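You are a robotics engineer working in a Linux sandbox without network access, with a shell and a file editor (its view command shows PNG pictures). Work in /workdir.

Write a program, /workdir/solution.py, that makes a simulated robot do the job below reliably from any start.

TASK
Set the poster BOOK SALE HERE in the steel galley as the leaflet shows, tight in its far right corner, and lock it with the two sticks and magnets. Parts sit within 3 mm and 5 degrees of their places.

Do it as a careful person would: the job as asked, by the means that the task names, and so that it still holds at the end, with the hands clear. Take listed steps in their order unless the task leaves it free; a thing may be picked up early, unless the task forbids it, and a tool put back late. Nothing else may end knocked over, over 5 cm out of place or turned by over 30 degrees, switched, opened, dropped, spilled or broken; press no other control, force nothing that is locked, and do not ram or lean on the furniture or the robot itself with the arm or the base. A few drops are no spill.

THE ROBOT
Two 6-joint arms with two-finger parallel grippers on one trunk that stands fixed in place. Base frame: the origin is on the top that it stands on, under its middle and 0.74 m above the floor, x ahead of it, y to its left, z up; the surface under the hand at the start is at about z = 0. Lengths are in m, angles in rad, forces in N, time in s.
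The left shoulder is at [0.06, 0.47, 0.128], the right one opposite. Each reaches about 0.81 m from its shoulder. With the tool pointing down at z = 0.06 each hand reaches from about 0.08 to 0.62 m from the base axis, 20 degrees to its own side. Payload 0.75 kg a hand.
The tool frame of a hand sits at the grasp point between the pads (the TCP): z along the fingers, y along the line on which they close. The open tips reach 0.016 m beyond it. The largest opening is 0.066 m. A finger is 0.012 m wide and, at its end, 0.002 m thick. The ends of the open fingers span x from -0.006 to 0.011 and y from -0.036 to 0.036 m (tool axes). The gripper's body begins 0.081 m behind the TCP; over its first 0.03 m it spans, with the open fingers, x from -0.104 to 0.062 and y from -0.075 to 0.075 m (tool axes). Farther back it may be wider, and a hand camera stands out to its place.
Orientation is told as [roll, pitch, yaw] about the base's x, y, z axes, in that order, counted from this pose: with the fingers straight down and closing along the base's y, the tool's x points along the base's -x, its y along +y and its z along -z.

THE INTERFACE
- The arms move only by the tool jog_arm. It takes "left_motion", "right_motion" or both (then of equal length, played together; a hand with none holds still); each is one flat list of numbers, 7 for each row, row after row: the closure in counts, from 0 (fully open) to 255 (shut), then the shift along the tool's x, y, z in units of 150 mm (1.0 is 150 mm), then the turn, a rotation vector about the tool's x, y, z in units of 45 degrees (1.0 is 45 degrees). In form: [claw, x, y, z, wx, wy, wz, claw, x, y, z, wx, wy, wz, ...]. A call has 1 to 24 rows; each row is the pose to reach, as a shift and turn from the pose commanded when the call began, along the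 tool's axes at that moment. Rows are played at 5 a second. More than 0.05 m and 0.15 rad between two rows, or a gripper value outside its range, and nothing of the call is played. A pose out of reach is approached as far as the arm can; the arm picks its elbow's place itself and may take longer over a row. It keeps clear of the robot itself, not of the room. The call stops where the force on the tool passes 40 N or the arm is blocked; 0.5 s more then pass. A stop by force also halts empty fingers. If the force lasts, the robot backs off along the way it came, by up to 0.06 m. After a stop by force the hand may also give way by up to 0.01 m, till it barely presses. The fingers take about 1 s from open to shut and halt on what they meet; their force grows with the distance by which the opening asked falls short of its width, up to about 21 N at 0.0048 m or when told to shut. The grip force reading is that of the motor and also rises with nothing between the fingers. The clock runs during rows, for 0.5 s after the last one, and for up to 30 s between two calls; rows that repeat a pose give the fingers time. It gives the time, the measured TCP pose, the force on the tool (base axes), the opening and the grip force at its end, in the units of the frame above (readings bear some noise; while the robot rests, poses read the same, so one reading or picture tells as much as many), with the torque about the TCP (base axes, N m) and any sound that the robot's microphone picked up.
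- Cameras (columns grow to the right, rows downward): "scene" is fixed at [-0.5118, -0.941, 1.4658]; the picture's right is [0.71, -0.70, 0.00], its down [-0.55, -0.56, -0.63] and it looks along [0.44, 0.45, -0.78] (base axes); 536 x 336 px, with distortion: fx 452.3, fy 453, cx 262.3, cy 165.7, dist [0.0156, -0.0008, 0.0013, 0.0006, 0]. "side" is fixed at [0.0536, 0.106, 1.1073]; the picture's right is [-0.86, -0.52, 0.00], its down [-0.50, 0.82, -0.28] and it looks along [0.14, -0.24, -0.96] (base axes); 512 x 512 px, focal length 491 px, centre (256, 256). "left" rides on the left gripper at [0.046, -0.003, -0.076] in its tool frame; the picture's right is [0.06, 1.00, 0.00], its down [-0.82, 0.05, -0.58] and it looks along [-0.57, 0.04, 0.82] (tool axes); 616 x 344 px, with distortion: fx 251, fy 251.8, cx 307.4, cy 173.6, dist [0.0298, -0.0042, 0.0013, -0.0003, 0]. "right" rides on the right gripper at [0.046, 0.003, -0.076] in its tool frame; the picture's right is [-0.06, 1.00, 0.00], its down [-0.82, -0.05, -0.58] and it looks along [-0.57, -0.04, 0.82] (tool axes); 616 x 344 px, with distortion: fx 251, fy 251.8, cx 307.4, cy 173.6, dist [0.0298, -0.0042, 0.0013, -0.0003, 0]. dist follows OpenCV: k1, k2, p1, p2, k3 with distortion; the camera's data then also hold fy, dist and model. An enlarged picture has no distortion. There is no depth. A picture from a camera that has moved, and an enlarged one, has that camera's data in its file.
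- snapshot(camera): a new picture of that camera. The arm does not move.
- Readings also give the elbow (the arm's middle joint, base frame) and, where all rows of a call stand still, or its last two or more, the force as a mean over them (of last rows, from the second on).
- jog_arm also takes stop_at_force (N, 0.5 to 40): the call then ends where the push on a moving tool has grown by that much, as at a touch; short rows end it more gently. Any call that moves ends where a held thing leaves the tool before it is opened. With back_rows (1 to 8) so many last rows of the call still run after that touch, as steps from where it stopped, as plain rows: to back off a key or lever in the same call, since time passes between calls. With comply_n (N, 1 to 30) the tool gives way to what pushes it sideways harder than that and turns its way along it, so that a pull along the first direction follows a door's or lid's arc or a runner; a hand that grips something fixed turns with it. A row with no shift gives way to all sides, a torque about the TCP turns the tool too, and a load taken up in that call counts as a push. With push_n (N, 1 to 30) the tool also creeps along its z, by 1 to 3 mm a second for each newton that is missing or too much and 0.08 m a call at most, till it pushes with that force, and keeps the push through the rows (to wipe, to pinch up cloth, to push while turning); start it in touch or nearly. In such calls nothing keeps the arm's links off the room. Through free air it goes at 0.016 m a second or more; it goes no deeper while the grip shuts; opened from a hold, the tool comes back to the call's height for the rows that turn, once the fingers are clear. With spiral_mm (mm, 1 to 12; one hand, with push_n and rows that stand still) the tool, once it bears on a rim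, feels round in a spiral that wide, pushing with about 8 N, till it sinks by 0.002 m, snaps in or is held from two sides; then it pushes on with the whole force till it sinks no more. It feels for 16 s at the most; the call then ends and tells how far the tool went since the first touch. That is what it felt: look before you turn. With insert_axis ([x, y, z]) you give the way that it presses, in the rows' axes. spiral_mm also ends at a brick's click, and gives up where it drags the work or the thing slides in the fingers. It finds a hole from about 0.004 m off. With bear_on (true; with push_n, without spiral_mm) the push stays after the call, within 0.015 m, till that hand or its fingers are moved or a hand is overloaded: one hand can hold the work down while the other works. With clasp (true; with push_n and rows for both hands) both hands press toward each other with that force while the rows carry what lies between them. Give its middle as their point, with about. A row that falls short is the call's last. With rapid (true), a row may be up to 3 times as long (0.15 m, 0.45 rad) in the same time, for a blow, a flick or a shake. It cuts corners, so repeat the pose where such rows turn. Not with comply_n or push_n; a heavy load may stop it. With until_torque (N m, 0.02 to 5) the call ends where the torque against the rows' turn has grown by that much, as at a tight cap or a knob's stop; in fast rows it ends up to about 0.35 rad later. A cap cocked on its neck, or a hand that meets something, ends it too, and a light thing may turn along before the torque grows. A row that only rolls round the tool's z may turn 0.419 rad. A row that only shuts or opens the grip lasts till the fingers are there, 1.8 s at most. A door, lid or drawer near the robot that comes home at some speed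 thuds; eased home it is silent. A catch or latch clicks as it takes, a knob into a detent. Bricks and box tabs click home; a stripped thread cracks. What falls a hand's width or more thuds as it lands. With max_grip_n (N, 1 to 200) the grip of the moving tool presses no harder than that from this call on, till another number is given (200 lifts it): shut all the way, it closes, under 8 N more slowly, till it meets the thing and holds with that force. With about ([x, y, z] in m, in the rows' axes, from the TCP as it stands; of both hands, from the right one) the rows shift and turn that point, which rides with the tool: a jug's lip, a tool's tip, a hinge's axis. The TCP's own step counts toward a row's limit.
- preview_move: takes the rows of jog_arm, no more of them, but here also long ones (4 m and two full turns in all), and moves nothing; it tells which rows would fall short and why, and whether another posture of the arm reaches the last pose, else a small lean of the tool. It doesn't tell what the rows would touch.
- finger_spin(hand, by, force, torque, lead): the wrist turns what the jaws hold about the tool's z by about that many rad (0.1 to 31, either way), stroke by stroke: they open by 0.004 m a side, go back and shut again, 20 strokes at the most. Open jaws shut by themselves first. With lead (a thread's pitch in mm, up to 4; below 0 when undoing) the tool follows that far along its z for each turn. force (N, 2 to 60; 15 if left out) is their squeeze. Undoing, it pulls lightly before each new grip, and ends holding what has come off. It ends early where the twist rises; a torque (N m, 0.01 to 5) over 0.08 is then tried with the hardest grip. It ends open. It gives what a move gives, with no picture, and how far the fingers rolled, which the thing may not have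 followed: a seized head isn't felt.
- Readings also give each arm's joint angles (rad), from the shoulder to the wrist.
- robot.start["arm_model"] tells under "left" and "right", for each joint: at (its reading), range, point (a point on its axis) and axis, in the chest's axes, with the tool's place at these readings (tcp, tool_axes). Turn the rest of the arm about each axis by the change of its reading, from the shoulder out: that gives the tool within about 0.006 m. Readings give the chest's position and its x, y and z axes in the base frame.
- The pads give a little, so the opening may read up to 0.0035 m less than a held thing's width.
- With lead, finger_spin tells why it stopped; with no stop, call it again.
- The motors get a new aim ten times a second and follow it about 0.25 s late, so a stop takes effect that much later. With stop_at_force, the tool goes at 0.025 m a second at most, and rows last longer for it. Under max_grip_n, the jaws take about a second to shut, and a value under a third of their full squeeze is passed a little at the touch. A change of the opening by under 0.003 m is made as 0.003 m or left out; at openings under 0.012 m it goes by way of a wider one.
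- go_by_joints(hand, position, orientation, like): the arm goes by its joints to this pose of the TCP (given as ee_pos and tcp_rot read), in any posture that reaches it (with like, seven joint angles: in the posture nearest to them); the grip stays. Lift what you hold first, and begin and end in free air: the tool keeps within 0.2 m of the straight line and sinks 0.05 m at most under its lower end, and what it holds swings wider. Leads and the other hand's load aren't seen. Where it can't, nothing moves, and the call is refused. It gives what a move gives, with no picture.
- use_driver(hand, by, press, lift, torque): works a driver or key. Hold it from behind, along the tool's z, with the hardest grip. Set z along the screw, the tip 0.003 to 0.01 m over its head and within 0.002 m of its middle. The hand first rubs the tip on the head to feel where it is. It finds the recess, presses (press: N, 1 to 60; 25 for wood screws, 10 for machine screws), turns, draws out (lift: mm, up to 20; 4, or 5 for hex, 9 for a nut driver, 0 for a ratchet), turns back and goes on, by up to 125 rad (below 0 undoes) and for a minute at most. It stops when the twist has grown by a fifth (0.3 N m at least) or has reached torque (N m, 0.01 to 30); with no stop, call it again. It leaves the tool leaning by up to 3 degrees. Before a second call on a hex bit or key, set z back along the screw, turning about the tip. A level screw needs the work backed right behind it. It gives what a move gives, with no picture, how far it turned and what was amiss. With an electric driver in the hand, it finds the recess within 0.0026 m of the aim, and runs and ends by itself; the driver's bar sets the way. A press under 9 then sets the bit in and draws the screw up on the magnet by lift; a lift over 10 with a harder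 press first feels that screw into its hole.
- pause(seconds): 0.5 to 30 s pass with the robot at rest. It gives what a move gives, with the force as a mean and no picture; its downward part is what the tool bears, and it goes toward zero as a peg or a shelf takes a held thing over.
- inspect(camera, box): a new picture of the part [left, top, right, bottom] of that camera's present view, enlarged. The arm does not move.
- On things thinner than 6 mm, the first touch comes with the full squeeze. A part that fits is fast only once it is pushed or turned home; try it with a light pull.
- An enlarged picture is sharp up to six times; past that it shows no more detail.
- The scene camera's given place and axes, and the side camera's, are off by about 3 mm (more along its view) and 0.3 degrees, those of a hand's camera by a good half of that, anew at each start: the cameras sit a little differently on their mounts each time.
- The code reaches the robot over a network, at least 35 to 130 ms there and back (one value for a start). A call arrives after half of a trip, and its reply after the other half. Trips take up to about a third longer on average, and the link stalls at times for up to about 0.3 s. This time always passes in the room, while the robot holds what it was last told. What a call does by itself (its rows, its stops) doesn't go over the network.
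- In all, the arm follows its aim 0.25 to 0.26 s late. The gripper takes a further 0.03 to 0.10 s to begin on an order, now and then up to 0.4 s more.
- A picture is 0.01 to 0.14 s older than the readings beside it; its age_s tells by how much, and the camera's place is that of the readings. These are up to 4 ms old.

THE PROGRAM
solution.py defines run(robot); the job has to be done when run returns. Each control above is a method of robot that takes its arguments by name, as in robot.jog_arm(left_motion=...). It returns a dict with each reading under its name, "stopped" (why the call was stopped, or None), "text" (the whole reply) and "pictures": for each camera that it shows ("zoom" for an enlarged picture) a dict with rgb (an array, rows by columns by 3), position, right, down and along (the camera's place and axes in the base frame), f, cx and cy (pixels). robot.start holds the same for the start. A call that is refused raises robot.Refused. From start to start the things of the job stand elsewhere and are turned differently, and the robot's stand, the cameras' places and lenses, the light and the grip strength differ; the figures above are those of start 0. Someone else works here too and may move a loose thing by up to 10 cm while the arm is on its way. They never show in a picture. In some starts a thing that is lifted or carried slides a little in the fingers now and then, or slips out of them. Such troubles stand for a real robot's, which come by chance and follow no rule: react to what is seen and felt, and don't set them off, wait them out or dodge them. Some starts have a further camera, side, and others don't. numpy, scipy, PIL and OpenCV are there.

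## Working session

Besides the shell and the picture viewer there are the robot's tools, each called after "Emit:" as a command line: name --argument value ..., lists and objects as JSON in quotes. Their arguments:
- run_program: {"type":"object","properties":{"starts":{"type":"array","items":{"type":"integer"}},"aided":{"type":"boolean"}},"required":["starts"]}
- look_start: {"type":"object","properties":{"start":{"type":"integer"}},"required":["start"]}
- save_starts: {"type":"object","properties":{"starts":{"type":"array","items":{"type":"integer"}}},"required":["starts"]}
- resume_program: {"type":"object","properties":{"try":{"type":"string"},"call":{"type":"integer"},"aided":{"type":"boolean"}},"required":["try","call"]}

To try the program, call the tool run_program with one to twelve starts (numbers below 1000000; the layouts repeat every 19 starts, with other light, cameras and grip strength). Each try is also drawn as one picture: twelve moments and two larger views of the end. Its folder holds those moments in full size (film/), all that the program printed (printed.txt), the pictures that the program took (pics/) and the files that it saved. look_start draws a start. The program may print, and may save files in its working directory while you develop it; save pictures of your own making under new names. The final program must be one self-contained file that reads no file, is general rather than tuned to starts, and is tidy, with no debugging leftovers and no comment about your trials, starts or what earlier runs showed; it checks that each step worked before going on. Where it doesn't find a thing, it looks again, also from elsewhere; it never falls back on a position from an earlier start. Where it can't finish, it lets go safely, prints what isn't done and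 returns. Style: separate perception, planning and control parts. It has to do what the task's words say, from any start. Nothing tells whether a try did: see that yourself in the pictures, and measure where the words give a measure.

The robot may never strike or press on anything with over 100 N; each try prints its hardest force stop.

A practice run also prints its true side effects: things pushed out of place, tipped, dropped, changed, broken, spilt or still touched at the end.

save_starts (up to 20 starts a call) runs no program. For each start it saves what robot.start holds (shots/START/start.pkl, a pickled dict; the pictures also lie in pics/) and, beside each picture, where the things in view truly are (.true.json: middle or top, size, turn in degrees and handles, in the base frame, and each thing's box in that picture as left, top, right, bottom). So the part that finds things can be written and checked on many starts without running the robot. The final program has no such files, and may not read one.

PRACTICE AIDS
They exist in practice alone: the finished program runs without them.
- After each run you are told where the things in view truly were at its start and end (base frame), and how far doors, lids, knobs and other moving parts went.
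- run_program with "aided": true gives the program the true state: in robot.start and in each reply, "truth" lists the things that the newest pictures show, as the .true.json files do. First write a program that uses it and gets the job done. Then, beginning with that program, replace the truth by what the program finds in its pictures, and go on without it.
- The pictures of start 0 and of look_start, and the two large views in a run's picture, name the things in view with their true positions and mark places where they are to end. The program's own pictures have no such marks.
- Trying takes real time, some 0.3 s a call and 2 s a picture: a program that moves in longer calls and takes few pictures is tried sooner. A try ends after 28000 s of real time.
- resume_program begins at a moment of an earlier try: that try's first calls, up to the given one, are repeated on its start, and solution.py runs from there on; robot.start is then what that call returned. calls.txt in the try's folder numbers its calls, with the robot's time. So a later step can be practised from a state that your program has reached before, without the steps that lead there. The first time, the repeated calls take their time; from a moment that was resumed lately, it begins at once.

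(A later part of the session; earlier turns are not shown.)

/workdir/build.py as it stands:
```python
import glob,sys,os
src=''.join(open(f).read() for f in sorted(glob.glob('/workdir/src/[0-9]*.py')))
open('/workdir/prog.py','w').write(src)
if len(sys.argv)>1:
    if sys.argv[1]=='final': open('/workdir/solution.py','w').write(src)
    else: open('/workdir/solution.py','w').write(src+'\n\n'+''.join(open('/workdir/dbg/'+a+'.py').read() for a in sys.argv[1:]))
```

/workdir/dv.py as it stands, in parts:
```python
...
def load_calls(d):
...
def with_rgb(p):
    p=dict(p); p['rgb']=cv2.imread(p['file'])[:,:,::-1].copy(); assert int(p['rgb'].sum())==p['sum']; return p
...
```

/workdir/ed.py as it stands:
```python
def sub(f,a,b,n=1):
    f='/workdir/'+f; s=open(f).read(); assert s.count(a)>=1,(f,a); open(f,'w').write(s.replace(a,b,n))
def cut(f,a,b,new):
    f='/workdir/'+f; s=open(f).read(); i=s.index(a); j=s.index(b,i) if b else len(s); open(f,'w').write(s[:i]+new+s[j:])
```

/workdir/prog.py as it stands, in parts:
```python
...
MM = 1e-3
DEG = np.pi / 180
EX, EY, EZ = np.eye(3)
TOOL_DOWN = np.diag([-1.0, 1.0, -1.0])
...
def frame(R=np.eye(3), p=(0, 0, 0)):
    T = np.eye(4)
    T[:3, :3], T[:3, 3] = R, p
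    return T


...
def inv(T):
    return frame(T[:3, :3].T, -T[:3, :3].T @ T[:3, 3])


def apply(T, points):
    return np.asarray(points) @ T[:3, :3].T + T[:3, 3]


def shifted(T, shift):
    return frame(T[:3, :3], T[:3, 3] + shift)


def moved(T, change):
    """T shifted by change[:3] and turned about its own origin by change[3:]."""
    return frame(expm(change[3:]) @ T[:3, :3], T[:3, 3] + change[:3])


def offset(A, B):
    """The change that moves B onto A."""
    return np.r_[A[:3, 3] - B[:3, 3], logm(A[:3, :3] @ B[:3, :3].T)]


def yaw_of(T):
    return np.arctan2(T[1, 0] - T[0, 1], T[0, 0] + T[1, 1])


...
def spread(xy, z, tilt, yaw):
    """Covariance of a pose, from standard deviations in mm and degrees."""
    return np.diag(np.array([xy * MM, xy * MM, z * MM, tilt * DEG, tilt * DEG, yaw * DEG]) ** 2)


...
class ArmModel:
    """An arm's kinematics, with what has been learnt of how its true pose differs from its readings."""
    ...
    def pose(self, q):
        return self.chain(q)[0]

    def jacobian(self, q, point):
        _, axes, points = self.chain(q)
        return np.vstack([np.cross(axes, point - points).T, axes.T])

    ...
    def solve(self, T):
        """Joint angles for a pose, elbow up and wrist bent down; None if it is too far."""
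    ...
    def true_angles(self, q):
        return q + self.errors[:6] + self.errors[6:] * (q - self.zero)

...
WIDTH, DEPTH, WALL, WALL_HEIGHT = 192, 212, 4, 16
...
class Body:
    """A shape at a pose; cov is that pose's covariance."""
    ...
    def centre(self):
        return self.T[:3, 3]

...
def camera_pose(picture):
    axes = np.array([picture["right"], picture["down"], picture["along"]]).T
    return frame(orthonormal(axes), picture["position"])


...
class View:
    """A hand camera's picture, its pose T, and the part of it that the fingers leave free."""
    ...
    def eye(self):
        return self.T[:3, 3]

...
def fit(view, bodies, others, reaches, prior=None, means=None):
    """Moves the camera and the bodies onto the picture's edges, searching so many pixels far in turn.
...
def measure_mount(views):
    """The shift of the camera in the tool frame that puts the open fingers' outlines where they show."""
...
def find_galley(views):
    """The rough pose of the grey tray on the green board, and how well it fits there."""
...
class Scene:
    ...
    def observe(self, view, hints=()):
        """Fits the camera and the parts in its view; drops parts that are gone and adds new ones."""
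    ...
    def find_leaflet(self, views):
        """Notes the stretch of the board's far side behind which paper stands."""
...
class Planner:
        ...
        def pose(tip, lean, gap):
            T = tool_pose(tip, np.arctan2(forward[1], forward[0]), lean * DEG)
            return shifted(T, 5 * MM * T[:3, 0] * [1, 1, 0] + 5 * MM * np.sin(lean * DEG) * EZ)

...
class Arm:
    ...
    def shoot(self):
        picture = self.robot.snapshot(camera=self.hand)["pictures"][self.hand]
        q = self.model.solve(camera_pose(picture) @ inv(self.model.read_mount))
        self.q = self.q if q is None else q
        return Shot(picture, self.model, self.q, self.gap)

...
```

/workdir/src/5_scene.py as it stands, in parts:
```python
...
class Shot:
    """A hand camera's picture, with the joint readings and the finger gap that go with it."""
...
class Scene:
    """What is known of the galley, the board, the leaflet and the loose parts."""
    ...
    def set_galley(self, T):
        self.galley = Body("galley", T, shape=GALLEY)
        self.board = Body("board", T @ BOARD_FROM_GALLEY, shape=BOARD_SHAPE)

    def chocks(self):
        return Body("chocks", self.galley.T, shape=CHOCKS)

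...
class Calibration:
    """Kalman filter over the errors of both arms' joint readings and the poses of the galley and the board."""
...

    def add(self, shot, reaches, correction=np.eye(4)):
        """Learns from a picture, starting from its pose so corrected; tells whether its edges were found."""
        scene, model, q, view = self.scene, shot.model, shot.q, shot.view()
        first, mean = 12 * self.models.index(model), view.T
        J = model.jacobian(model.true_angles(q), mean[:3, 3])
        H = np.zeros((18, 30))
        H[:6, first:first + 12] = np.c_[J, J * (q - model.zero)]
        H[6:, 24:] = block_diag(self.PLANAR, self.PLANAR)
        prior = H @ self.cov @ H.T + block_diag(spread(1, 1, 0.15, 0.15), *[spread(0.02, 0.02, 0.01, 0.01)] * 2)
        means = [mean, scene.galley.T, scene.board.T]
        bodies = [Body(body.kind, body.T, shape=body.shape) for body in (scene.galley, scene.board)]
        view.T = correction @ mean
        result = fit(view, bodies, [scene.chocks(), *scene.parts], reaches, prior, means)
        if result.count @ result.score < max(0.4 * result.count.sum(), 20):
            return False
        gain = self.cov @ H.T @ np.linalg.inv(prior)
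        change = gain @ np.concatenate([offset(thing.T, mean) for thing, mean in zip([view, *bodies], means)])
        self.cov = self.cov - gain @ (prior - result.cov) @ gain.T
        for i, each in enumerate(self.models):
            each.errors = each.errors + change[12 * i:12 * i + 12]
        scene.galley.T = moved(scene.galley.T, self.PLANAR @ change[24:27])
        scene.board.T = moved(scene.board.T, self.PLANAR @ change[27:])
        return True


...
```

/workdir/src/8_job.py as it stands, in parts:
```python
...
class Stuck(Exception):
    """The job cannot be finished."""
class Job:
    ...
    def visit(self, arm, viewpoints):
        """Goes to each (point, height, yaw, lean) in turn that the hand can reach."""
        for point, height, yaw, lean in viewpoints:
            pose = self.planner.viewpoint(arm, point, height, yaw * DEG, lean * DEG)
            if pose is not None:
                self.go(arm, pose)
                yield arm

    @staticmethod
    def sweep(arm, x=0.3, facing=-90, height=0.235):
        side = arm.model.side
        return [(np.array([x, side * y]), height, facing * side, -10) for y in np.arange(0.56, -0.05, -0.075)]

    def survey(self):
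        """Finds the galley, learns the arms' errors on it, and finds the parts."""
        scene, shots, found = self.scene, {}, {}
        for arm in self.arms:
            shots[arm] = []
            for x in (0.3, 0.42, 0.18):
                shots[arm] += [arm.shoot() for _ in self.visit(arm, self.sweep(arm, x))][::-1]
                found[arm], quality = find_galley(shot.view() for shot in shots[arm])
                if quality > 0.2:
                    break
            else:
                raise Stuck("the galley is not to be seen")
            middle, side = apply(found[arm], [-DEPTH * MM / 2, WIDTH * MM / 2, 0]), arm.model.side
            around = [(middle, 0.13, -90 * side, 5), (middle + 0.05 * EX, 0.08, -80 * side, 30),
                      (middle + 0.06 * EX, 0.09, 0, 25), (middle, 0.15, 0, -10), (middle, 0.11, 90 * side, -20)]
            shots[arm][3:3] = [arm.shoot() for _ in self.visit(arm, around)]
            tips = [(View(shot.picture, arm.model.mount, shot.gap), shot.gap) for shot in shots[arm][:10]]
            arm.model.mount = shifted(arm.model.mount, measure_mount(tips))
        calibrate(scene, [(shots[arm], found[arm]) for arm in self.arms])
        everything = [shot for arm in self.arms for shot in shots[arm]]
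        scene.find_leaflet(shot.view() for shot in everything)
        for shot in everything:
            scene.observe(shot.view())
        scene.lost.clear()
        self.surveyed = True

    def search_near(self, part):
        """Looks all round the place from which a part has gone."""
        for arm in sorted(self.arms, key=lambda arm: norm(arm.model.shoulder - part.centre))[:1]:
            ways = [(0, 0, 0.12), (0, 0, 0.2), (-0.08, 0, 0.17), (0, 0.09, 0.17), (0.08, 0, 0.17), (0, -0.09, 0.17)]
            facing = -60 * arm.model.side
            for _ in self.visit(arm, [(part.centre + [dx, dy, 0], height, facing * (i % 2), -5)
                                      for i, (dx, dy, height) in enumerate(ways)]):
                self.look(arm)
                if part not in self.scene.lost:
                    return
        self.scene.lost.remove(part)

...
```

View /workdir/tmp/a.png

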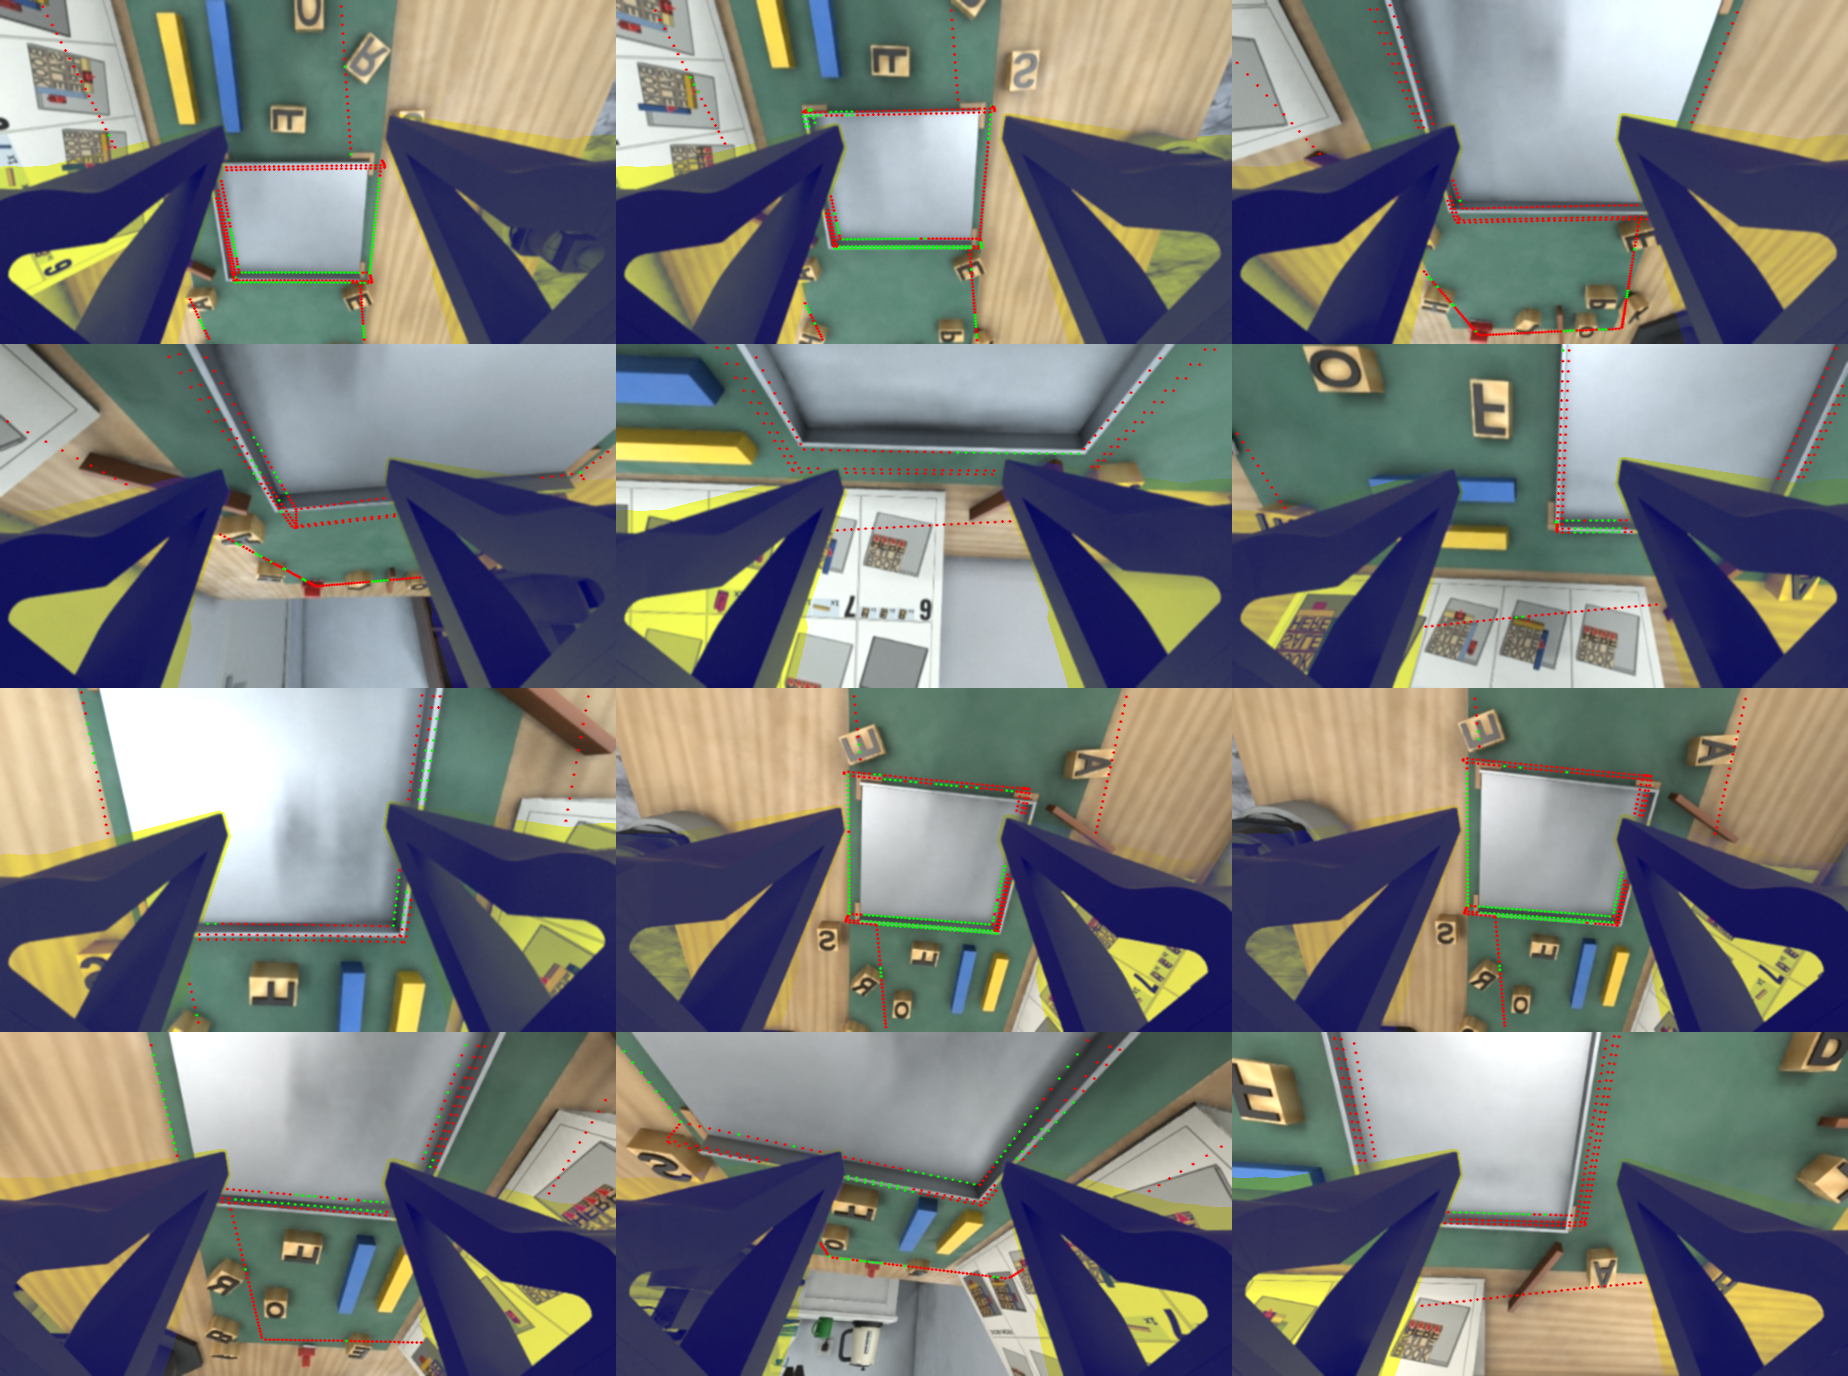

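```bash
cd /workdir; for r in 012_start5 012_start9 ; do python t13.py runs/$r | head -32 | cut -c1-120 | awk 'NR<=9 || (NR>=17 && NR<=23)'; done; ls tmp/shots*.pkl; for r in runs/00[89]* runs/01*; do ls $r/calls.pkl; done 2>/dev/null | tr '\n' ' '
```

```text
find_galley [434.83 -37.31  13.  ] -3 0.75
find_galley [442.83 -45.31  13.  ] -3 0.72
8 r True [173. 100.] [0.73 0.92] [447.65 -44.95] -2.8 [ 0.15 -0.14 -0.14 -2.17 -0.93  0.3 ]
7 r True [178. 108.] [0.83 0.95] [448.37 -43.99] -2.4 [ 0.14 -0.15 -0.12 -2.26 -1.   -0.07]
6 r True [183. 108.] [0.82 0.95] [448.67 -43.83] -2.4 [ 0.14 -0.13 -0.12 -2.28 -1.04 -0.06]
9 r True [138. 131.] [0.83 0.77] [448.9  -40.22] -1.0 [ 0.02 -0.08 -0.21 -2.49 -1.2  -1.59]
10 r True [105.  96.] [0.9  0.64] [449.27 -39.72] -0.8 [ 0.02 -0.15 -0.06 -2.55 -1.34 -1.8 ]
11 r True [108.  35.] [0.8  0.54] [449.35 -38.88] -0.7 [ 0.03 -0.06 -0.19 -2.53 -1.28 -1.97]
12 r True [86. 44.] [0.76 1.  ] [449.24 -39.07] -0.7 [ 0.06 -0.14 -0.04 -2.58 -1.31 -1.84]
22 l True [230. 152.] [0.71 0.93] [440.14 -29.44] 0.6 [-0.94 -0.06 -0.26  1.1   1.33  0.46]
21 l True [230. 156.] [0.86 0.92] [440.17 -29.54] 0.5 [-0.93 -0.05 -0.22  1.1   1.31  0.48]
20 l True [234. 155.] [0.85 0.92] [440.   -29.44] 0.6 [-0.92 -0.06 -0.22  1.11  1.33  0.51]
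23 l True [ 94. 114.] [0.88 0.92] [439.84 -29.38] 0.6 [-0.9  -0.05 -0.24  1.13  1.36  0.53]
24 l True [110.  90.] [0.91 0.72] [439.74 -29.28] 0.6 [-0.85 -0.08 -0.14  1.11  1.33  0.58]
25 l True [98. 21.] [0.85 0.75] [439.54 -29.18] 0.6 [-0.82 -0.1  -0.11  1.11  1.32  0.61]
26 l True [132.  33.] [0.91 0.88] [439.52 -29.18] 0.6 [-0.82 -0.1  -0.11  1.1   1.31  0.63]
find_galley [ 446.83 -125.31   13.  ] -3 0.67
find_galley [ 438.83 -141.31   13.  ] -3 0.75
8 r True [191. 147.] [0.7  0.92] [ 438.65 -138.12] -2.3 [ 0.   -0.06 -0.03 -0.94  0.74  0.03]
7 r True [201. 109.] [0.88 0.96] [ 439.61 -137.19] -1.9 [-0.02 -0.08  0.01 -1.01  0.71 -0.39]
6 r True [206. 114.] [0.88 0.92] [ 440.14 -136.56] -1.8 [-0.03 -0.07  0.   -1.06  0.67 -0.59]
9 r True [ 90. 111.] [0.91 0.91] [ 441.57 -133.98] -0.7 [-0.1  -0.06 -0.04 -1.22  0.6  -1.78]
10 r True [97. 92.] [0.91 0.75] [ 442.05 -133.63] -0.7 [-0.1   0.04 -0.19 -1.26  0.66 -1.8 ]
11 r True [107.  26.] [0.81 0.61] [ 442.08 -133.12] -0.5 [-0.06  0.15 -0.36 -1.32  0.73 -2.13]
12 r True [128.  33.] [0.92 0.81] [ 441.89 -132.98] -0.6 [-0.03  0.18 -0.4  -1.36  0.72 -2.06]
22 l True [196. 117.] [0.79 0.94] [ 440.16 -130.14] 0.0 [-0.15  0.03 -0.06  0.49 -0.09  0.41]
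21 l True [181. 118.] [0.9  0.93] [ 440.34 -130.39] -0.0 [-0.09  0.05 -0.04  0.42 -0.16  0.43]
20 l True [191. 119.] [0.87 0.94] [ 440.3  -130.35] 0.0 [-0.05  0.05 -0.02  0.41 -0.19  0.47]
23 l True [116. 129.] [0.93 0.86] [ 440.46 -130.52] -0.0 [-0.11  0.11 -0.13  0.42 -0.15  0.36]
24 l True [112.  91.] [0.9  0.84] [ 440.51 -130.55] -0.0 [-0.11  0.13 -0.21  0.41 -0.11  0.34]
25 l True [99. 22.] [0.82 0.71] [ 440.59 -130.58] -0.1 [-0.14  0.16 -0.26  0.42 -0.09  0.27]
26 l True [118.  35.] [0.89 0.8 ] [ 440.56 -130.49] -0.0 [-0.15  0.13 -0.21  0.42 -0.1   0.34]
tmp/shots0.pkl
tmp/shots1.pkl
tmp/shots11.pkl
tmp/shots2.pkl
tmp/shots3.pkl
tmp/shots4.pkl
tmp/shots5.pkl
tmp/shots9.pkl
runs/008_start0/calls.pkl runs/008_start1/calls.pkl runs/008_start2/calls.pkl runs/008_start3/calls.pkl runs/009_start0/calls.pkl runs/009_start3/calls.pkl runs/009_start4/calls.pkl runs/011_start0/calls.pkl runs/011_start2/calls.pkl runs/011_start3/calls.pkl runs/011_start4/calls.pkl runs/012_start10/calls.pkl runs/012_start11/calls.pkl runs/012_start12/calls.pkl runs/012_start5/calls.pkl runs/012_start6/calls.pkl runs/012_start7/calls.pkl runs/012_start8/calls.pkl runs/012_start9/calls.pkl 
```

```bash
cd /workdir; python - <<'EOF'
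from ed import *
cut('src/5_scene.py','    def add(self, shot, reaches, correction=np.eye(4)):',None,'''    def add(self, shot, reaches, correction=np.eye(4), shifts=((0, 0),)):
        """Learns from a picture, if enough of its edges are found; gives how many are, and how many should be.

        The fit starts from the picture's pose so corrected, and from that pose shifted where it fails.
        """
        scene, model, q, view = self.scene, shot.model, shot.q, shot.view()
        first, means = 12 * self.models.index(model), [view.T, scene.galley.T, scene.board.T]
        J = model.jacobian(model.true_angles(q), view.eye)
        H = np.zeros((18, 30))
        H[:6, first:first + 12] = np.c_[J, J * (q - model.zero)]
        H[6:, 24:] = block_diag(self.PLANAR, self.PLANAR)
        prior = H @ self.cov @ H.T + block_diag(spread(1, 1, 0.15, 0.15), *[spread(0.02, 0.02, 0.01, 0.01)] * 2)
        best = None
        for x, y in shifts:
            bodies = [Body(body.kind, body.T, shape=body.shape) for body in (scene.galley, scene.board)]
            view.T = shifted(correction @ means[0], (x * MM, y * MM, 0))
            result = fit(view, bodies, [scene.chocks(), *scene.parts], reaches, prior, means)
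            result.share = result.count @ result.score / max(result.count.sum(), 40)
            result.change = np.concatenate([offset(thing.T, mean) for thing, mean in zip([view, *bodies], means)])
            best = result if best is None or result.share > best.share else best
            if best.share > 0.72:
                break
        if best.share > 0.58:
            gain = self.cov @ H.T @ np.linalg.inv(prior)
            change = gain @ best.change
            self.cov = self.cov - gain @ (prior - best.cov) @ gain.T
            for i, each in enumerate(self.models):
                each.errors = each.errors + change[12 * i:12 * i + 12]
            scene.galley.T = moved(scene.galley.T, self.PLANAR @ change[24:27])
            scene.board.T = moved(scene.board.T, self.PLANAR @ change[27:])
        return best.count @ best.score, best.count.sum()


def calibrate(scene, surveys):
    """Learns the arms' errors and the galley's pose from each arm's shots; tells whether the result fits them."""
    models = [shots[0].model for shots in surveys]
    shifts = sorted(itertools.product((0, 16, -16), repeat=2), key=norm)
    for first in (0, 2, 3, 6):
        for model in models:
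            model.errors = np.zeros(12)
        calibration, scene.galley = Calibration(scene, models), None
        for shots in surveys:
            for shot in shots[first:] + shots[:first]:
                if shot.model.errors.any():
                    calibration.add(shot, (16, 10, 6, 3, 3), shifts=shifts[:5])
                    continue
                galley, quality = find_galley([shot.view()])
                if quality > 0.3:
                    if scene.galley is None:
                        scene.set_galley(galley)
                    calibration.add(shot, (24, 16, 10, 6, 3, 3), scene.galley.T @ inv(galley), shifts)
        if all(model.errors.any() for model in models):
            calibration = Calibration(scene, models)
            edges = [np.sum([calibration.add(shot, (6, 4, 3)) for shot in shots], 0) for shots in surveys]
            if all(found > 0.7 * expected for found, expected in edges):
                return True
    return False
''')
EOF
cat > t14.py <<'EOF'
from dv import *
# calibration stress test: t14.py N RUN...  (N extra trials with added joint errors)
N=int(sys.argv[1]); rng=np.random.default_rng(1)
for d in sys.argv[2:]:
    s=int(d.split('start')[1]); start,calls=load_calls(d)
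    ms={h:ArmModel(h,start) for h in('right','left')}; shots={h:[] for h in ms}
    for h,m in ms.items():
        R=Rotation.from_euler("xyz",start[f"{h}_tcp_rot"]).as_matrix()@TOOL_DOWN; q=m.solve(frame(R,start[f"{h}_ee_pos"]))
        m.read_mount=m.mount=inv(m.pose(q))@camera_pose(start['pictures'][h])
    for n,k,r in calls:
        if n=='snapshot':
            h=k['camera']
            if h=='right' and shots['left'] or len(shots[h])==14: break
            p=with_rgb(r['pictures'][h]); m=ms[h]; shots[h].append(Shot(p,m,m.solve(camera_pose(p)@inv(m.read_mount)),0.066))
    S=[]
    for h,l in shots.items():
        a=l[:-5][::-1]; a[3:3]=l[-5:]; S.append(a); m=ms[h]
        m.mount=shifted(m.mount,measure_mount([(View(x.picture,m.mount,x.gap),x.gap) for x in a[:10]]))
    ref=None
    for trial in range(N+1):
        extra=[np.zeros(6)]*2
        if trial: extra=[ref[i]-np.r_[rng.normal(0,1,3),rng.choice([-1,1],3)*rng.uniform(2,5.5,3)]*DEG for i in range(2)]
        T=[[Shot(x.picture,x.model,x.q+e,x.gap) for x in a] for a,e in zip(S,extra)]
        sc=Scene(); t=time.time(); log=[]; oa=Calibration.add
        def add(self,*a,**k):
            r=oa(self,*a,**k); log.append(r); return r
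        Calibration.add=add; ok=calibrate(sc,T); Calibration.add=oa
        n=[len(a) for a in T]; L=np.array(log[-sum(n):]); 
        print(s,trial,ok,len(log),'share %.2f %.2f'%(L[:n[0],0].sum()/L[:n[0],1].sum(),L[n[0]:,0].sum()/L[n[0]:,1].sum()),(sc.galley.centre[:2]*1e3).round(1),round(yaw_of(sc.galley.T)/DEG,1),*[(m.errors[:6]/DEG).round(1) for m in ms.values()],'t%.0f'%(time.time()-t),flush=True)
        if not trial: ref=[m.errors[:6].copy() for m in ms.values()]
EOF
python build.py; (python t14.py 2 runs/012_start{11,5,6,7,8} runs/008_start1 > tmp/a.txt &  python t14.py 2 runs/012_start{9,10,12} runs/011_start{0,2,3} > tmp/b.txt; wait); cat tmp/a.txt tmp/b.txt
```

```text
11 0 True 56 share 0.82 0.84 [431.4 -82.1] 0.2 [ 1.1  0.2 -0.4 -3.   2.4 -2.4] [ 0.4  0.2 -0.4 -1.4  2.9  2.7] t2
11 1 True 56 share 0.82 0.84 [431.4 -82.1] 0.2 [ 0.3  0.8  0.3  3.5  4.9 -3.4] [ 0.4  0.3  0.  -3.2  4.8  3.1] t2
11 2 True 56 share 0.82 0.84 [431.5 -82.2] 0.2 [ 0.6  0.  -0.3  4.6 -3.   3.7] [ 1.  -2.7 -1.9 -3.  -2.6  5.4] t2
5 0 True 56 share 0.84 0.88 [439.7 -28.9] 0.6 [ 1.4  0.2 -0.6 -2.5 -1.2 -1.9] [-0.9 -0.1 -0.1  1.1  1.3  0.6] t1
5 1 True 56 share 0.84 0.88 [439.7 -28.9] 0.6 [-0.1  2.1 -1.1 -5.2  2.1 -3.8] [-1.6  0.2  0.1  4.1  2.9  4.9] t1
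5 2 True 56 share 0.84 0.88 [439.8 -28.9] 0.6 [-0.1  0.1  0.  -4.4 -4.7  2.7] [ 0.7 -0.5  0.9  5.  -5.1  3.6] t1
6 0 True 56 share 0.85 0.83 [ 437.7 -133.2] -0.2 [ 1.5  0.4  0.  -4.3 -0.1  1.2] [ 2.   1.4 -1.6 -5.   1.1 -0.5] t2
6 1 True 56 share 0.79 0.77 [ 439.3 -133.4] -0.2 [-0.5  0.2  0.1 -3.   2.7 -4.4] [ 0.6 -1.5  0.   5.1 -3.5 -4.2] t3
6 2 True 56 share 0.79 0.77 [ 439.2 -133.4] -0.2 [ 0.1  1.  -0.5  4.3  2.8 -4.8] [-1.8 -1.   0.6  2.5  3.3  2.9] t3
7 0 True 56 share 0.82 0.86 [439.6 -29.4] -0.1 [ 0.5  0.5 -1.  -1.5  0.3  0.3] [ 1.8  0.5 -0.1 -4.6 -0.6 -1.6] t2
7 1 True 56 share 0.82 0.86 [439.6 -29.3] -0.1 [ 0.5  0.9  0.3  3.5 -2.4  4.2] [ 0.  -1.4  0.3 -5.  -4.2 -4.8] t1
7 2 True 56 share 0.82 0.86 [439.5 -29.3] -0.1 [ 1.2  0.4 -0.9  2.9  2.3 -2.9] [-0.2  0.8  0.1 -3.5 -4.3 -3.6] t2
8 0 True 56 share 0.87 0.88 [443.4 -31.4] 0.0 [-0.5 -0.1  0.1  1.4 -1.3  0.6] [-0.1 -0.2  0.1  0.2 -1.  -1.1] t1
8 1 True 56 share 0.87 0.88 [443.4 -31.6] 0.0 [ 0.7  1.5 -1.5  3.3 -2.4 -2.7] [ 0.6 -0.8 -0.5 -5.4  4.7  4.8] t1
8 2 True 56 share 0.87 0.88 [443.3 -31.4] 0.0 [-0.2 -0.8 -0.3  2.3  3.7 -2.7] [-0.1 -0.1  0.5  4.7  3.8 -2.5] t1
1 0 True 56 share 0.87 0.81 [ 440.1 -126.2] 0.2 [-0.2  0.1 -0.6  1.6 -0.5  1.5] [ 0.1  0.   0.2 -2.1  0.6  1.1] t2
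1 1 True 56 share 0.86 0.81 [ 440.1 -126.2] 0.2 [-1.2  0.8 -0.6  4.6  2.7  3.4] [ 1.6 -1.2  0.1 -4.2  4.4  3.8] t2
1 2 True 56 share 0.87 0.81 [ 440.1 -126.1] 0.2 [-0.6  0.2  0.7  4.7 -3.3 -4.2] [-0.1  0.1 -0.   3.7 -5.4 -3. ] t2
9 0 True 56 share 0.84 0.88 [ 440.9 -130.9] -0.1 [ 0.1  0.3 -0.5 -1.3  0.8 -2.3] [-0.2  0.3 -0.4  0.4 -0.   0.3] t2
9 1 True 56 share 0.84 0.88 [ 440.9 -130.8] -0.1 [ 0.3  0.8  0.3  3.5  4.9 -3.4] [ 0.4  0.3  0.  -3.2  4.7  3.1] t2
9 2 True 56 share 0.84 0.88 [ 441. -131.] -0.1 [ 0.6  0.  -0.3  4.6 -3.   3.7] [ 1.  -2.7 -1.9 -3.  -2.6  5.4] t2
10 0 True 56 share 0.80 0.82 [ 443.5 -127.3] 0.7 [ 1.2  0.3 -0.6 -1.7 -1.4 -1.4] [-0.7 -0.1 -0.   0.2  0.9 -3.5] t2
10 1 True 56 share 0.80 0.82 [ 443.4 -127.4] 0.7 [-0.1  2.1 -1.1 -5.2  2.1 -3.8] [-1.6  0.2  0.1  4.1  2.9  4.9] t2
10 2 True 56 share 0.80 0.82 [ 443.5 -127.5] 0.7 [-0.1  0.1  0.1 -4.4 -4.8  2.7] [ 0.7 -0.5  0.8  5.  -5.   3.6] t2
12 0 True 56 share 0.83 0.86 [437.6 -28.2] 0.2 [-0.9  0.2 -0.5  2.7  1.3 -2.4] [-0.6 -0.   0.1  0.7  1.3 -1.5] t2
12 1 True 56 share 0.83 0.86 [437.6 -28.2] 0.2 [-0.3  0.1  0.3 -3.   2.8 -4.2] [ 0.8 -1.6  0.2  5.1 -3.5 -4.1] t1
12 2 True 56 share 0.83 0.86 [437.6 -28.3] 0.2 [ 0.2  0.9 -0.3  4.3  2.9 -4.7] [-1.6 -1.2  0.9  2.6  3.3  3.1] t2
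0 0 True 56 share 0.83 0.79 [ 432.9 -184. ] -0.2 [ 0.3 -0.   0.2 -1.7  1.8 -0.1] [-1.  -0.4  0.1  3.3  1.2  3.4] t2
0 1 True 56 share 0.83 0.79 [ 432.9 -183.9] -0.2 [ 0.5  0.9  0.2  3.5 -2.4  4.2] [ 0.  -1.4  0.3 -5.1 -4.2 -4.8] t2
0 2 True 56 share 0.83 0.79 [ 432.9 -184. ] -0.2 [ 1.2  0.4 -0.9  2.9  2.3 -2.9] [-0.2  0.8  0.  -3.5 -4.3 -3.6] t2
2 0 True 56 share 0.81 0.81 [438.3 -28.2] 0.7 [ 0.6 -0.1  0.3 -0.3 -1.   3.9] [-1.9 -0.3  0.1  2.8  2.1  0.1] t1
2 1 True 56 share 0.81 0.81 [438.3 -28.4] 0.7 [ 0.7  1.5 -1.5  3.3 -2.4 -2.7] [ 0.6 -0.8 -0.6 -5.4  4.7  4.8] t2
2 2 True 56 share 0.81 0.81 [438.3 -28.2] 0.7 [-0.2 -0.8 -0.3  2.3  3.7 -2.7] [-0.1 -0.1  0.5  4.7  3.8 -2.5] t1
3 0 True 56 share 0.84 0.82 [ 436.4 -128.6] 0.2 [-1.  -0.1 -0.   2.4  1.4 -0.8] [-1.4 -0.5  0.6  2.7  1.3  1.3] t1
3 1 True 56 share 0.84 0.82 [ 436.4 -128.6] 0.2 [-1.2  0.8 -0.6  4.6  2.6  3.4] [ 1.6 -1.2  0.1 -4.2  4.4  3.8] t1
3 2 True 56 share 0.84 0.82 [ 436.4 -128.5] 0.2 [-0.6  0.2  0.7  4.7 -3.2 -4.2] [-0.1  0.1 -0.   3.7 -5.4 -3. ] t2
```

```bash
cd /workdir; python - <<'EOF'
from ed import *
cut('src/8_job.py','    def survey(self):','    def search_near(self, part):','''    def survey(self):
        """Finds the galley, learns the arms' errors on it, and finds the parts."""
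        for height in (0.235, 0.2, 0.27):
            surveys = [self.photograph(arm, height) for arm in self.arms]
            if all(surveys) and calibrate(self.scene, surveys):
                break
            self.scene.galley = None
            for arm in self.arms:
                arm.model.errors = np.zeros(12)
        else:
            raise Stuck("the galley is not to be found")
        shots = [shot for shots in surveys for shot in shots]
        self.scene.find_leaflet(shot.view() for shot in shots)
        for shot in shots:
            self.scene.observe(shot.view())
        self.scene.lost.clear()
        self.surveyed = True

    def photograph(self, arm, height):
        """Pictures of a hand's half of the table and of the galley from all sides; none if no galley shows."""
        shots, side = [], arm.model.side
        for x in (0.3, 0.42, 0.18):
            shots += [arm.shoot() for _ in self.visit(arm, self.sweep(arm, x, -90, height))][::-1]
            galley, quality = find_galley(shot.view() for shot in shots)
            if quality > 0.2:
                break
        else:
            return []
        middle = apply(galley, [-DEPTH * MM / 2, WIDTH * MM / 2, 0])
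        around = [(middle, 0.13, -90 * side, 5), (middle + 0.05 * EX, 0.08, -80 * side, 30),
                  (middle + 0.06 * EX, 0.09, 0, 25), (middle, 0.15, 0, -10), (middle, 0.11, 90 * side, -20)]
        shots[3:3] = [arm.shoot() for _ in self.visit(arm, around)]
        tips = [(View(shot.picture, arm.model.mount, shot.gap), shot.gap) for shot in shots[:10]]
        arm.model.mount = shifted(arm.model.mount, measure_mount(tips))
        return shots

''')
sub('src/8_job.py','def sweep(arm, x=0.3, facing=-90, height=0.235):','def sweep(arm, x, facing, height):')
EOF
cat dbg/full.py; grep -n "B(20" runs/012_start9/log.txt | head -5 | cut -c1-250; sed -n 50,100p runs/012_start9/log.txt | cut -c1-210
```

```text
LOOKS=open('looks.pkl','wb') if LOG else None
def desc(p): return '%s(%s y%.0f t%.0f s%.2f b%.1f)'%(p.kind,' '.join('%.0f'%v for v in p.centre*1e3),yaw_of(p.T)/DEG,tilt_of(p.T)/DEG,p.score,p.belief)
def pack(p): return (p.kind,p.T,p.cov,p.belief,p.score,p.sharpest)
_look=Job.look
def look(s,arm):
    sc=s.scene; before=list(sc.parts); t=_time.process_time()
    state=dict(pic=REC.npic,hand=arm.hand,parts=[pack(p) for p in sc.parts],galley=sc.galley.T,board=sc.board.T,leaflet=[(l.T,l.shape.boxes[0]) for l in sc.leaflet],load=s.load and pack(s.load),errors=arm.model.errors,mount=arm.model.mount,read_mount=arm.model.read_mount,gap=arm.gap)
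    if LOOKS: _pk.dump(state,LOOKS); LOOKS.flush()
    L=s.load and s.load.T
    _look(s,arm)
    F=arm.model.local_fix; tip=apply(arm.pose,FINGERTIP)
    say('  look',arm.hand[0],'fix',(apply(F,tip)-tip)*1e3,'%.1f'%(norm(logm(F[:3,:3]))/DEG),'cpu %.1f'%(_time.process_time()-t),
        ('load %s %s s%.2f'%(offset(s.load.T,L)[:3]*1e3,offset(s.load.T,L)[3:]/DEG,s.load.score)) if s.load else '',
        *['GONE '+desc(p) for p in before if p not in sc.parts],*['NEW '+desc(p) for p in sc.parts if p not in before],
        '|',*['%s %.1f %.1f %.1f s%.2f;'%(k.kind[:4],*misfit(sc,k,p)[:2]*1e3,misfit(sc,k,p)[5]/DEG,p.score) for k,p in list(s.filled().items())[-3:]])
Job.look=look
_np=Job.next_plan
def next_plan(s):
    t=_time.process_time(); slot,p=_np(s); t='cpu %.1f'%(_time.process_time()-t)
    if p is None: say('plan',slot and slot.name,None)
    elif type(p) is Look: say('plan',slot.name,'LOOK',p.arm.hand,'cost %.1f'%p.cost)
    elif isinstance(p,Push): say('plan',slot.name,'PUSH',p.arm.hand,'cost %.1f'%p.cost,p.direction,'gap %.0f lean %.0f'%(p.gap*1e3,np.arccos(-p.start[2,2])/DEG),[k.kind for k in p.parts],t)
    else: say('plan',slot.name,'FETCH' if p.tight else 'RELAY',p.arm.hand,'cost %.1f'%p.cost,desc(p.part),'w %.0f gap %.0f lean %.0f'%(p.grasp.width*1e3,p.gap*1e3,np.arcsin(-p.grasp.T[2,0])/DEG),t)
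    return slot,p
Job.next_plan=next_plan
_survey=Job.survey
def survey(s):
    _survey(s); say('galley',s.scene.galley.centre*1e3,*[desc(p) for p in s.scene.parts])
Job.survey=survey
_rec=Job.recover
def recover(s):
    say('RECOVER',repr(getattr(s,'why',None))); _rec(s)
Job.recover=recover
_step=Job.step
def step(s):
    try: return _step(s)
    except Interrupted as e: s.why=str(e)[:200]; raise
Job.step=step
_grip=Arm.grip
def grip(s,gap):
    _grip(s,gap); say('   grip %.0f -> %.1f'%(gap*1e3,s.gap*1e3))
Arm.grip=grip
73:[101 p47 t146]   look r fix [ 0.4 -0.1 -0.1] 0.1 cpu 0.5  NEW B(201 -408 17 y168 t21 s0.93 b0.0) |
74:[101 p47 t146] plan letter 1 (B) of BOOK FETCH right cost 3.3 B(201 -408 17 y168 t21 s0.93 b0.0) w 30 gap 46 lean -28 cpu 9.2
77:[103 p48 t148] plan letter 1 (B) of BOOK FETCH right cost 2.7 B(201 -408 18 y168 t21 s0.81 b0.0) w 30 gap 47 lean -28 cpu 0.3
81:[105 p48 t151] plan letter 1 (B) of BOOK FETCH right cost 4.7 B(201 -408 18 y168 t21 s0.81 b0.0) w 30 gap 47 lean -28 cpu 0.5
84:[107 p49 t154] plan letter 1 (B) of BOOK FETCH right cost 4.8 B(201 -408 18 y168 t21 s0.87 b0.0) w 30 gap 47 lean -28 cpu 0.4
[78 p36 t113]    follow r [-20.3  -3.4  -3. ] to [ 368.1 -112.3  150. ] miss [-0.6  0.8 -0.2] rot 0.1  gap 66.1
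[79 p37 t113]   look r fix [-0.4  0.5 -0.1] 0.1 cpu 0.2  |
[80 p37 t117]    follow r [-106.2 -364.2   38.6] to [ 260.3 -470.1  188.2] miss [ 0.2  0.2 -1. ] rot 0.3  gap 66.1
[81 p37 t121]    follow l [156.3  63.4 -38.4] to [420. 540. 150.] miss [-0.1  0.1  0.2] rot 0.1  gap 66.1
[82 p38 t121]   look l fix [ 0.4 -0.7 -0.4] 0.1 cpu 0.4  |
[83 p38 t123]    follow l [ -0.8 -75.4   0.1] to [420. 465. 150.] miss [ 0.  -1.4  1.9] rot 0.2  gap 66.1
[84 p39 t123]   look l fix [ 0.2 -0.3 -0.4] 0.1 cpu 0.3  |
[85 p39 t125]    follow l [ -0.3 -75.3  -2.2] to [420. 390. 150.] miss [-1.1 -0.3  0.4] rot 0.1  gap 66.1
[86 p40 t125]   look l fix [ 0.1  0.2 -0.3] 0.2 cpu 0.3  |
[87 p40 t127]    follow l [  0.7 -76.3  -0.7] to [420. 315. 150.] miss [ 0.4 -1.9  0.9] rot 0.1  gap 66.1
[88 p41 t127]   look l fix [ 0.  -0.4  0.2] 0.1 cpu 0.5  |
[89 p41 t129]    follow l [ -0.5 -73.6  -0.9] to [420. 240. 150.] miss [-1.3  1.1 -0.1] rot 0.2  gap 66.1
[90 p42 t129]   look l fix [-0.3 -1.   0.3] 0.1 cpu 0.3  |
[91 p42 t131]    follow l [  1.6 -76.7   0.1] to [420. 165. 150.] miss [-2.3  0.   1.1] rot 0.3  gap 66.1
[92 p43 t131]   look l fix [-0.1 -0.8  0.4] 0.1 cpu 0.5  |
[93 p43 t134]    follow l [-13.8 -39.5  -1.1] to [404.5 126.9 150. ] miss [-1.1  0.7  1.5] rot 0.1  gap 66.1
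[94 p44 t134]   look l fix [-0.1 -0.7 -0. ] 0.1 cpu 0.4  |
[95 p44 t136]    follow l [-17.  -19.4  -1. ] to [386.8 109.3 150. ] miss [ 0.4 -1.3 -2.4] rot 0.3  gap 66.1
[96 p45 t136]   look l fix [ 0.  -0.6 -0.1] 0.1 cpu 0.4  |
[97 p45 t138]    follow l [-19.8   3.3   2.3] to [367.9 112.3 150. ] miss [ 1.3  0.3 -4.1] rot 0.4  gap 66.1
[98 p46 t138]   look l fix [ 0.1 -0.4 -0. ] 0.1 cpu 0.4  |
[99 p46 t142]    follow l [-106.1  361.7   43. ] to [259.9 469.9 188.2] miss [-1.3  0.3  1.3] rot 0.2  gap 66.1
[100 p46 t146]    follow r [ -8.4   1.5 -38. ] to [ 255.4 -474.3  150. ] miss [1.  0.4 0.9] rot 0.5  gap 66.1
[101 p47 t146]   look r fix [ 0.4 -0.1 -0.1] 0.1 cpu 0.5  NEW B(201 -408 17 y168 t21 s0.93 b0.0) |
[101 p47 t146] plan letter 1 (B) of BOOK FETCH right cost 3.3 B(201 -408 17 y168 t21 s0.93 b0.0) w 30 gap 46 lean -28 cpu 9.2
[102 p47 t148]    follow r [-68.2  69.7 -89.8] to [ 192.4 -408.1   64. ] miss [11.1 -2.  13.4] rot 2.3  gap 66.1
[103 p48 t148]   look r fix [ 1.   0.7 -1.1] 0.2 cpu 0.2  |
[103 p48 t148] plan letter 1 (B) of BOOK FETCH right cost 2.7 B(201 -408 18 y168 t21 s0.81 b0.0) w 30 gap 47 lean -28 cpu 0.3
[104 p48 t150]    follow r [ -9.3   2.  -36.3] to [ 196.9 -407.9   40.9] miss [13.  -4.1 25.8] rot 2.6  gap 47.0
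[105 p48 t151]    follow r [-13.4   4.3 -26.1] to [ 196.9 -407.9   40.9] miss [11.2 -4.9 24.1] rot 2.7  gap 47.0
[105 p48 t151] RECOVER "something is in the hand's way"
[105 p48 t151] plan letter 1 (B) of BOOK FETCH right cost 4.7 B(201 -408 18 y168 t21 s0.81 b0.0) w 30 gap 47 lean -28 cpu 0.5
[106 p48 t154]    follow r [-15.9   4.9  -0.7] to [ 192.6 -408.    64.5] miss [11.5 -4.7 24.7] rot 2.7  gap 66.1
[107 p49 t154]   look r fix [ 0.9  0.6 -0.6] 0.2 cpu 0.2  |
[107 p49 t154] plan letter 1 (B) of BOOK FETCH right cost 4.8 B(201 -408 18 y168 t21 s0.87 b0.0) w 30 gap 47 lean -28 cpu 0.4
[108 p49 t156]    follow r [ -8.8   4.7 -49.4] to [ 197.  -407.9   41. ] miss [12.  -5.6 31.4] rot 3.0  gap 47.0
[109 p49 t157]    follow r [-12.4   5.7 -31.5] to [ 197.  -407.9   41. ] miss [10.6 -6.2 29.2] rot 3.2  gap 47.0
[109 p49 t157] RECOVER "something is in the hand's way"
[109 p49 t157] plan letter 1 (B) of BOOK RELAY right cost 5.7 B(201 -408 18 y168 t21 s0.87 b0.0) w 42 gap 63 lean -28 cpu 1.7
[110 p49 t163]    follow r [-6.9 -5.4 -3.3] to [ 192.6 -407.9   64.6] miss [14.3 -6.4 29.3] rot 3.1  gap 66.1
[111 p50 t163]   look r fix [ 1.1 -0.4 -1.3] 0.4 cpu 0.4  |
[111 p50 t163] plan letter 1 (B) of BOOK RELAY right cost 5.3 B(201 -408 17 y168 t21 s0.95 b0.0) w 42 gap 63 lean -28 cpu 1.7
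[112 p50 t167]    follow r [-12.1   6.1 -52.3] to [ 196.7 -408.1   40.5] miss [10.8 -7.  30.8] rot 3.5  gap 62.9
[113 p50 t168]    follow r [-11.7   6.8 -30.5] to [ 196.7 -408.1   40.5] miss [14.  -6.7 29.8] rot 3.2  gap 62.9
[113 p50 t168] RECOVER "something is in the hand's way"
[113 p50 t168] plan letter 1 (B) of BOOK RELAY right cost 7.2 B(201 -408 17 y168 t21 s0.95 b0.0) w 42 gap 63 lean -28 cpu 1.9
[114 p50 t172]    follow r [-19.2   6.5  -5.9] to [ 192.3 -408.1   64.1] miss [13.7 -5.9 28.9] rot 3.3  gap 66.1
[115 p51 t172]   look r fix [ 1.3 -0.4 -1.2] 0.4 cpu 0.5  |
[115 p51 t172] plan letter 1 (B) of BOOK RELAY right cost 7.3 B(201 -408 17 y168 t21 s0.96 b0.0) w 42 gap 63 lean -28 cpu 1.9
[116 p51 t176]    follow r [-10.6   5.5 -52.8] to [ 196.8 -408.2   40.2] miss [12.1 -7.3 28.9] rot 3.5  gap 62.9
[117 p51 t178]    follow r [-12.9   7.1 -28.7] to [ 196.8 -408.2   40.2] miss [13.8 -8.  28.8] rot 3.5  gap 62.9
```

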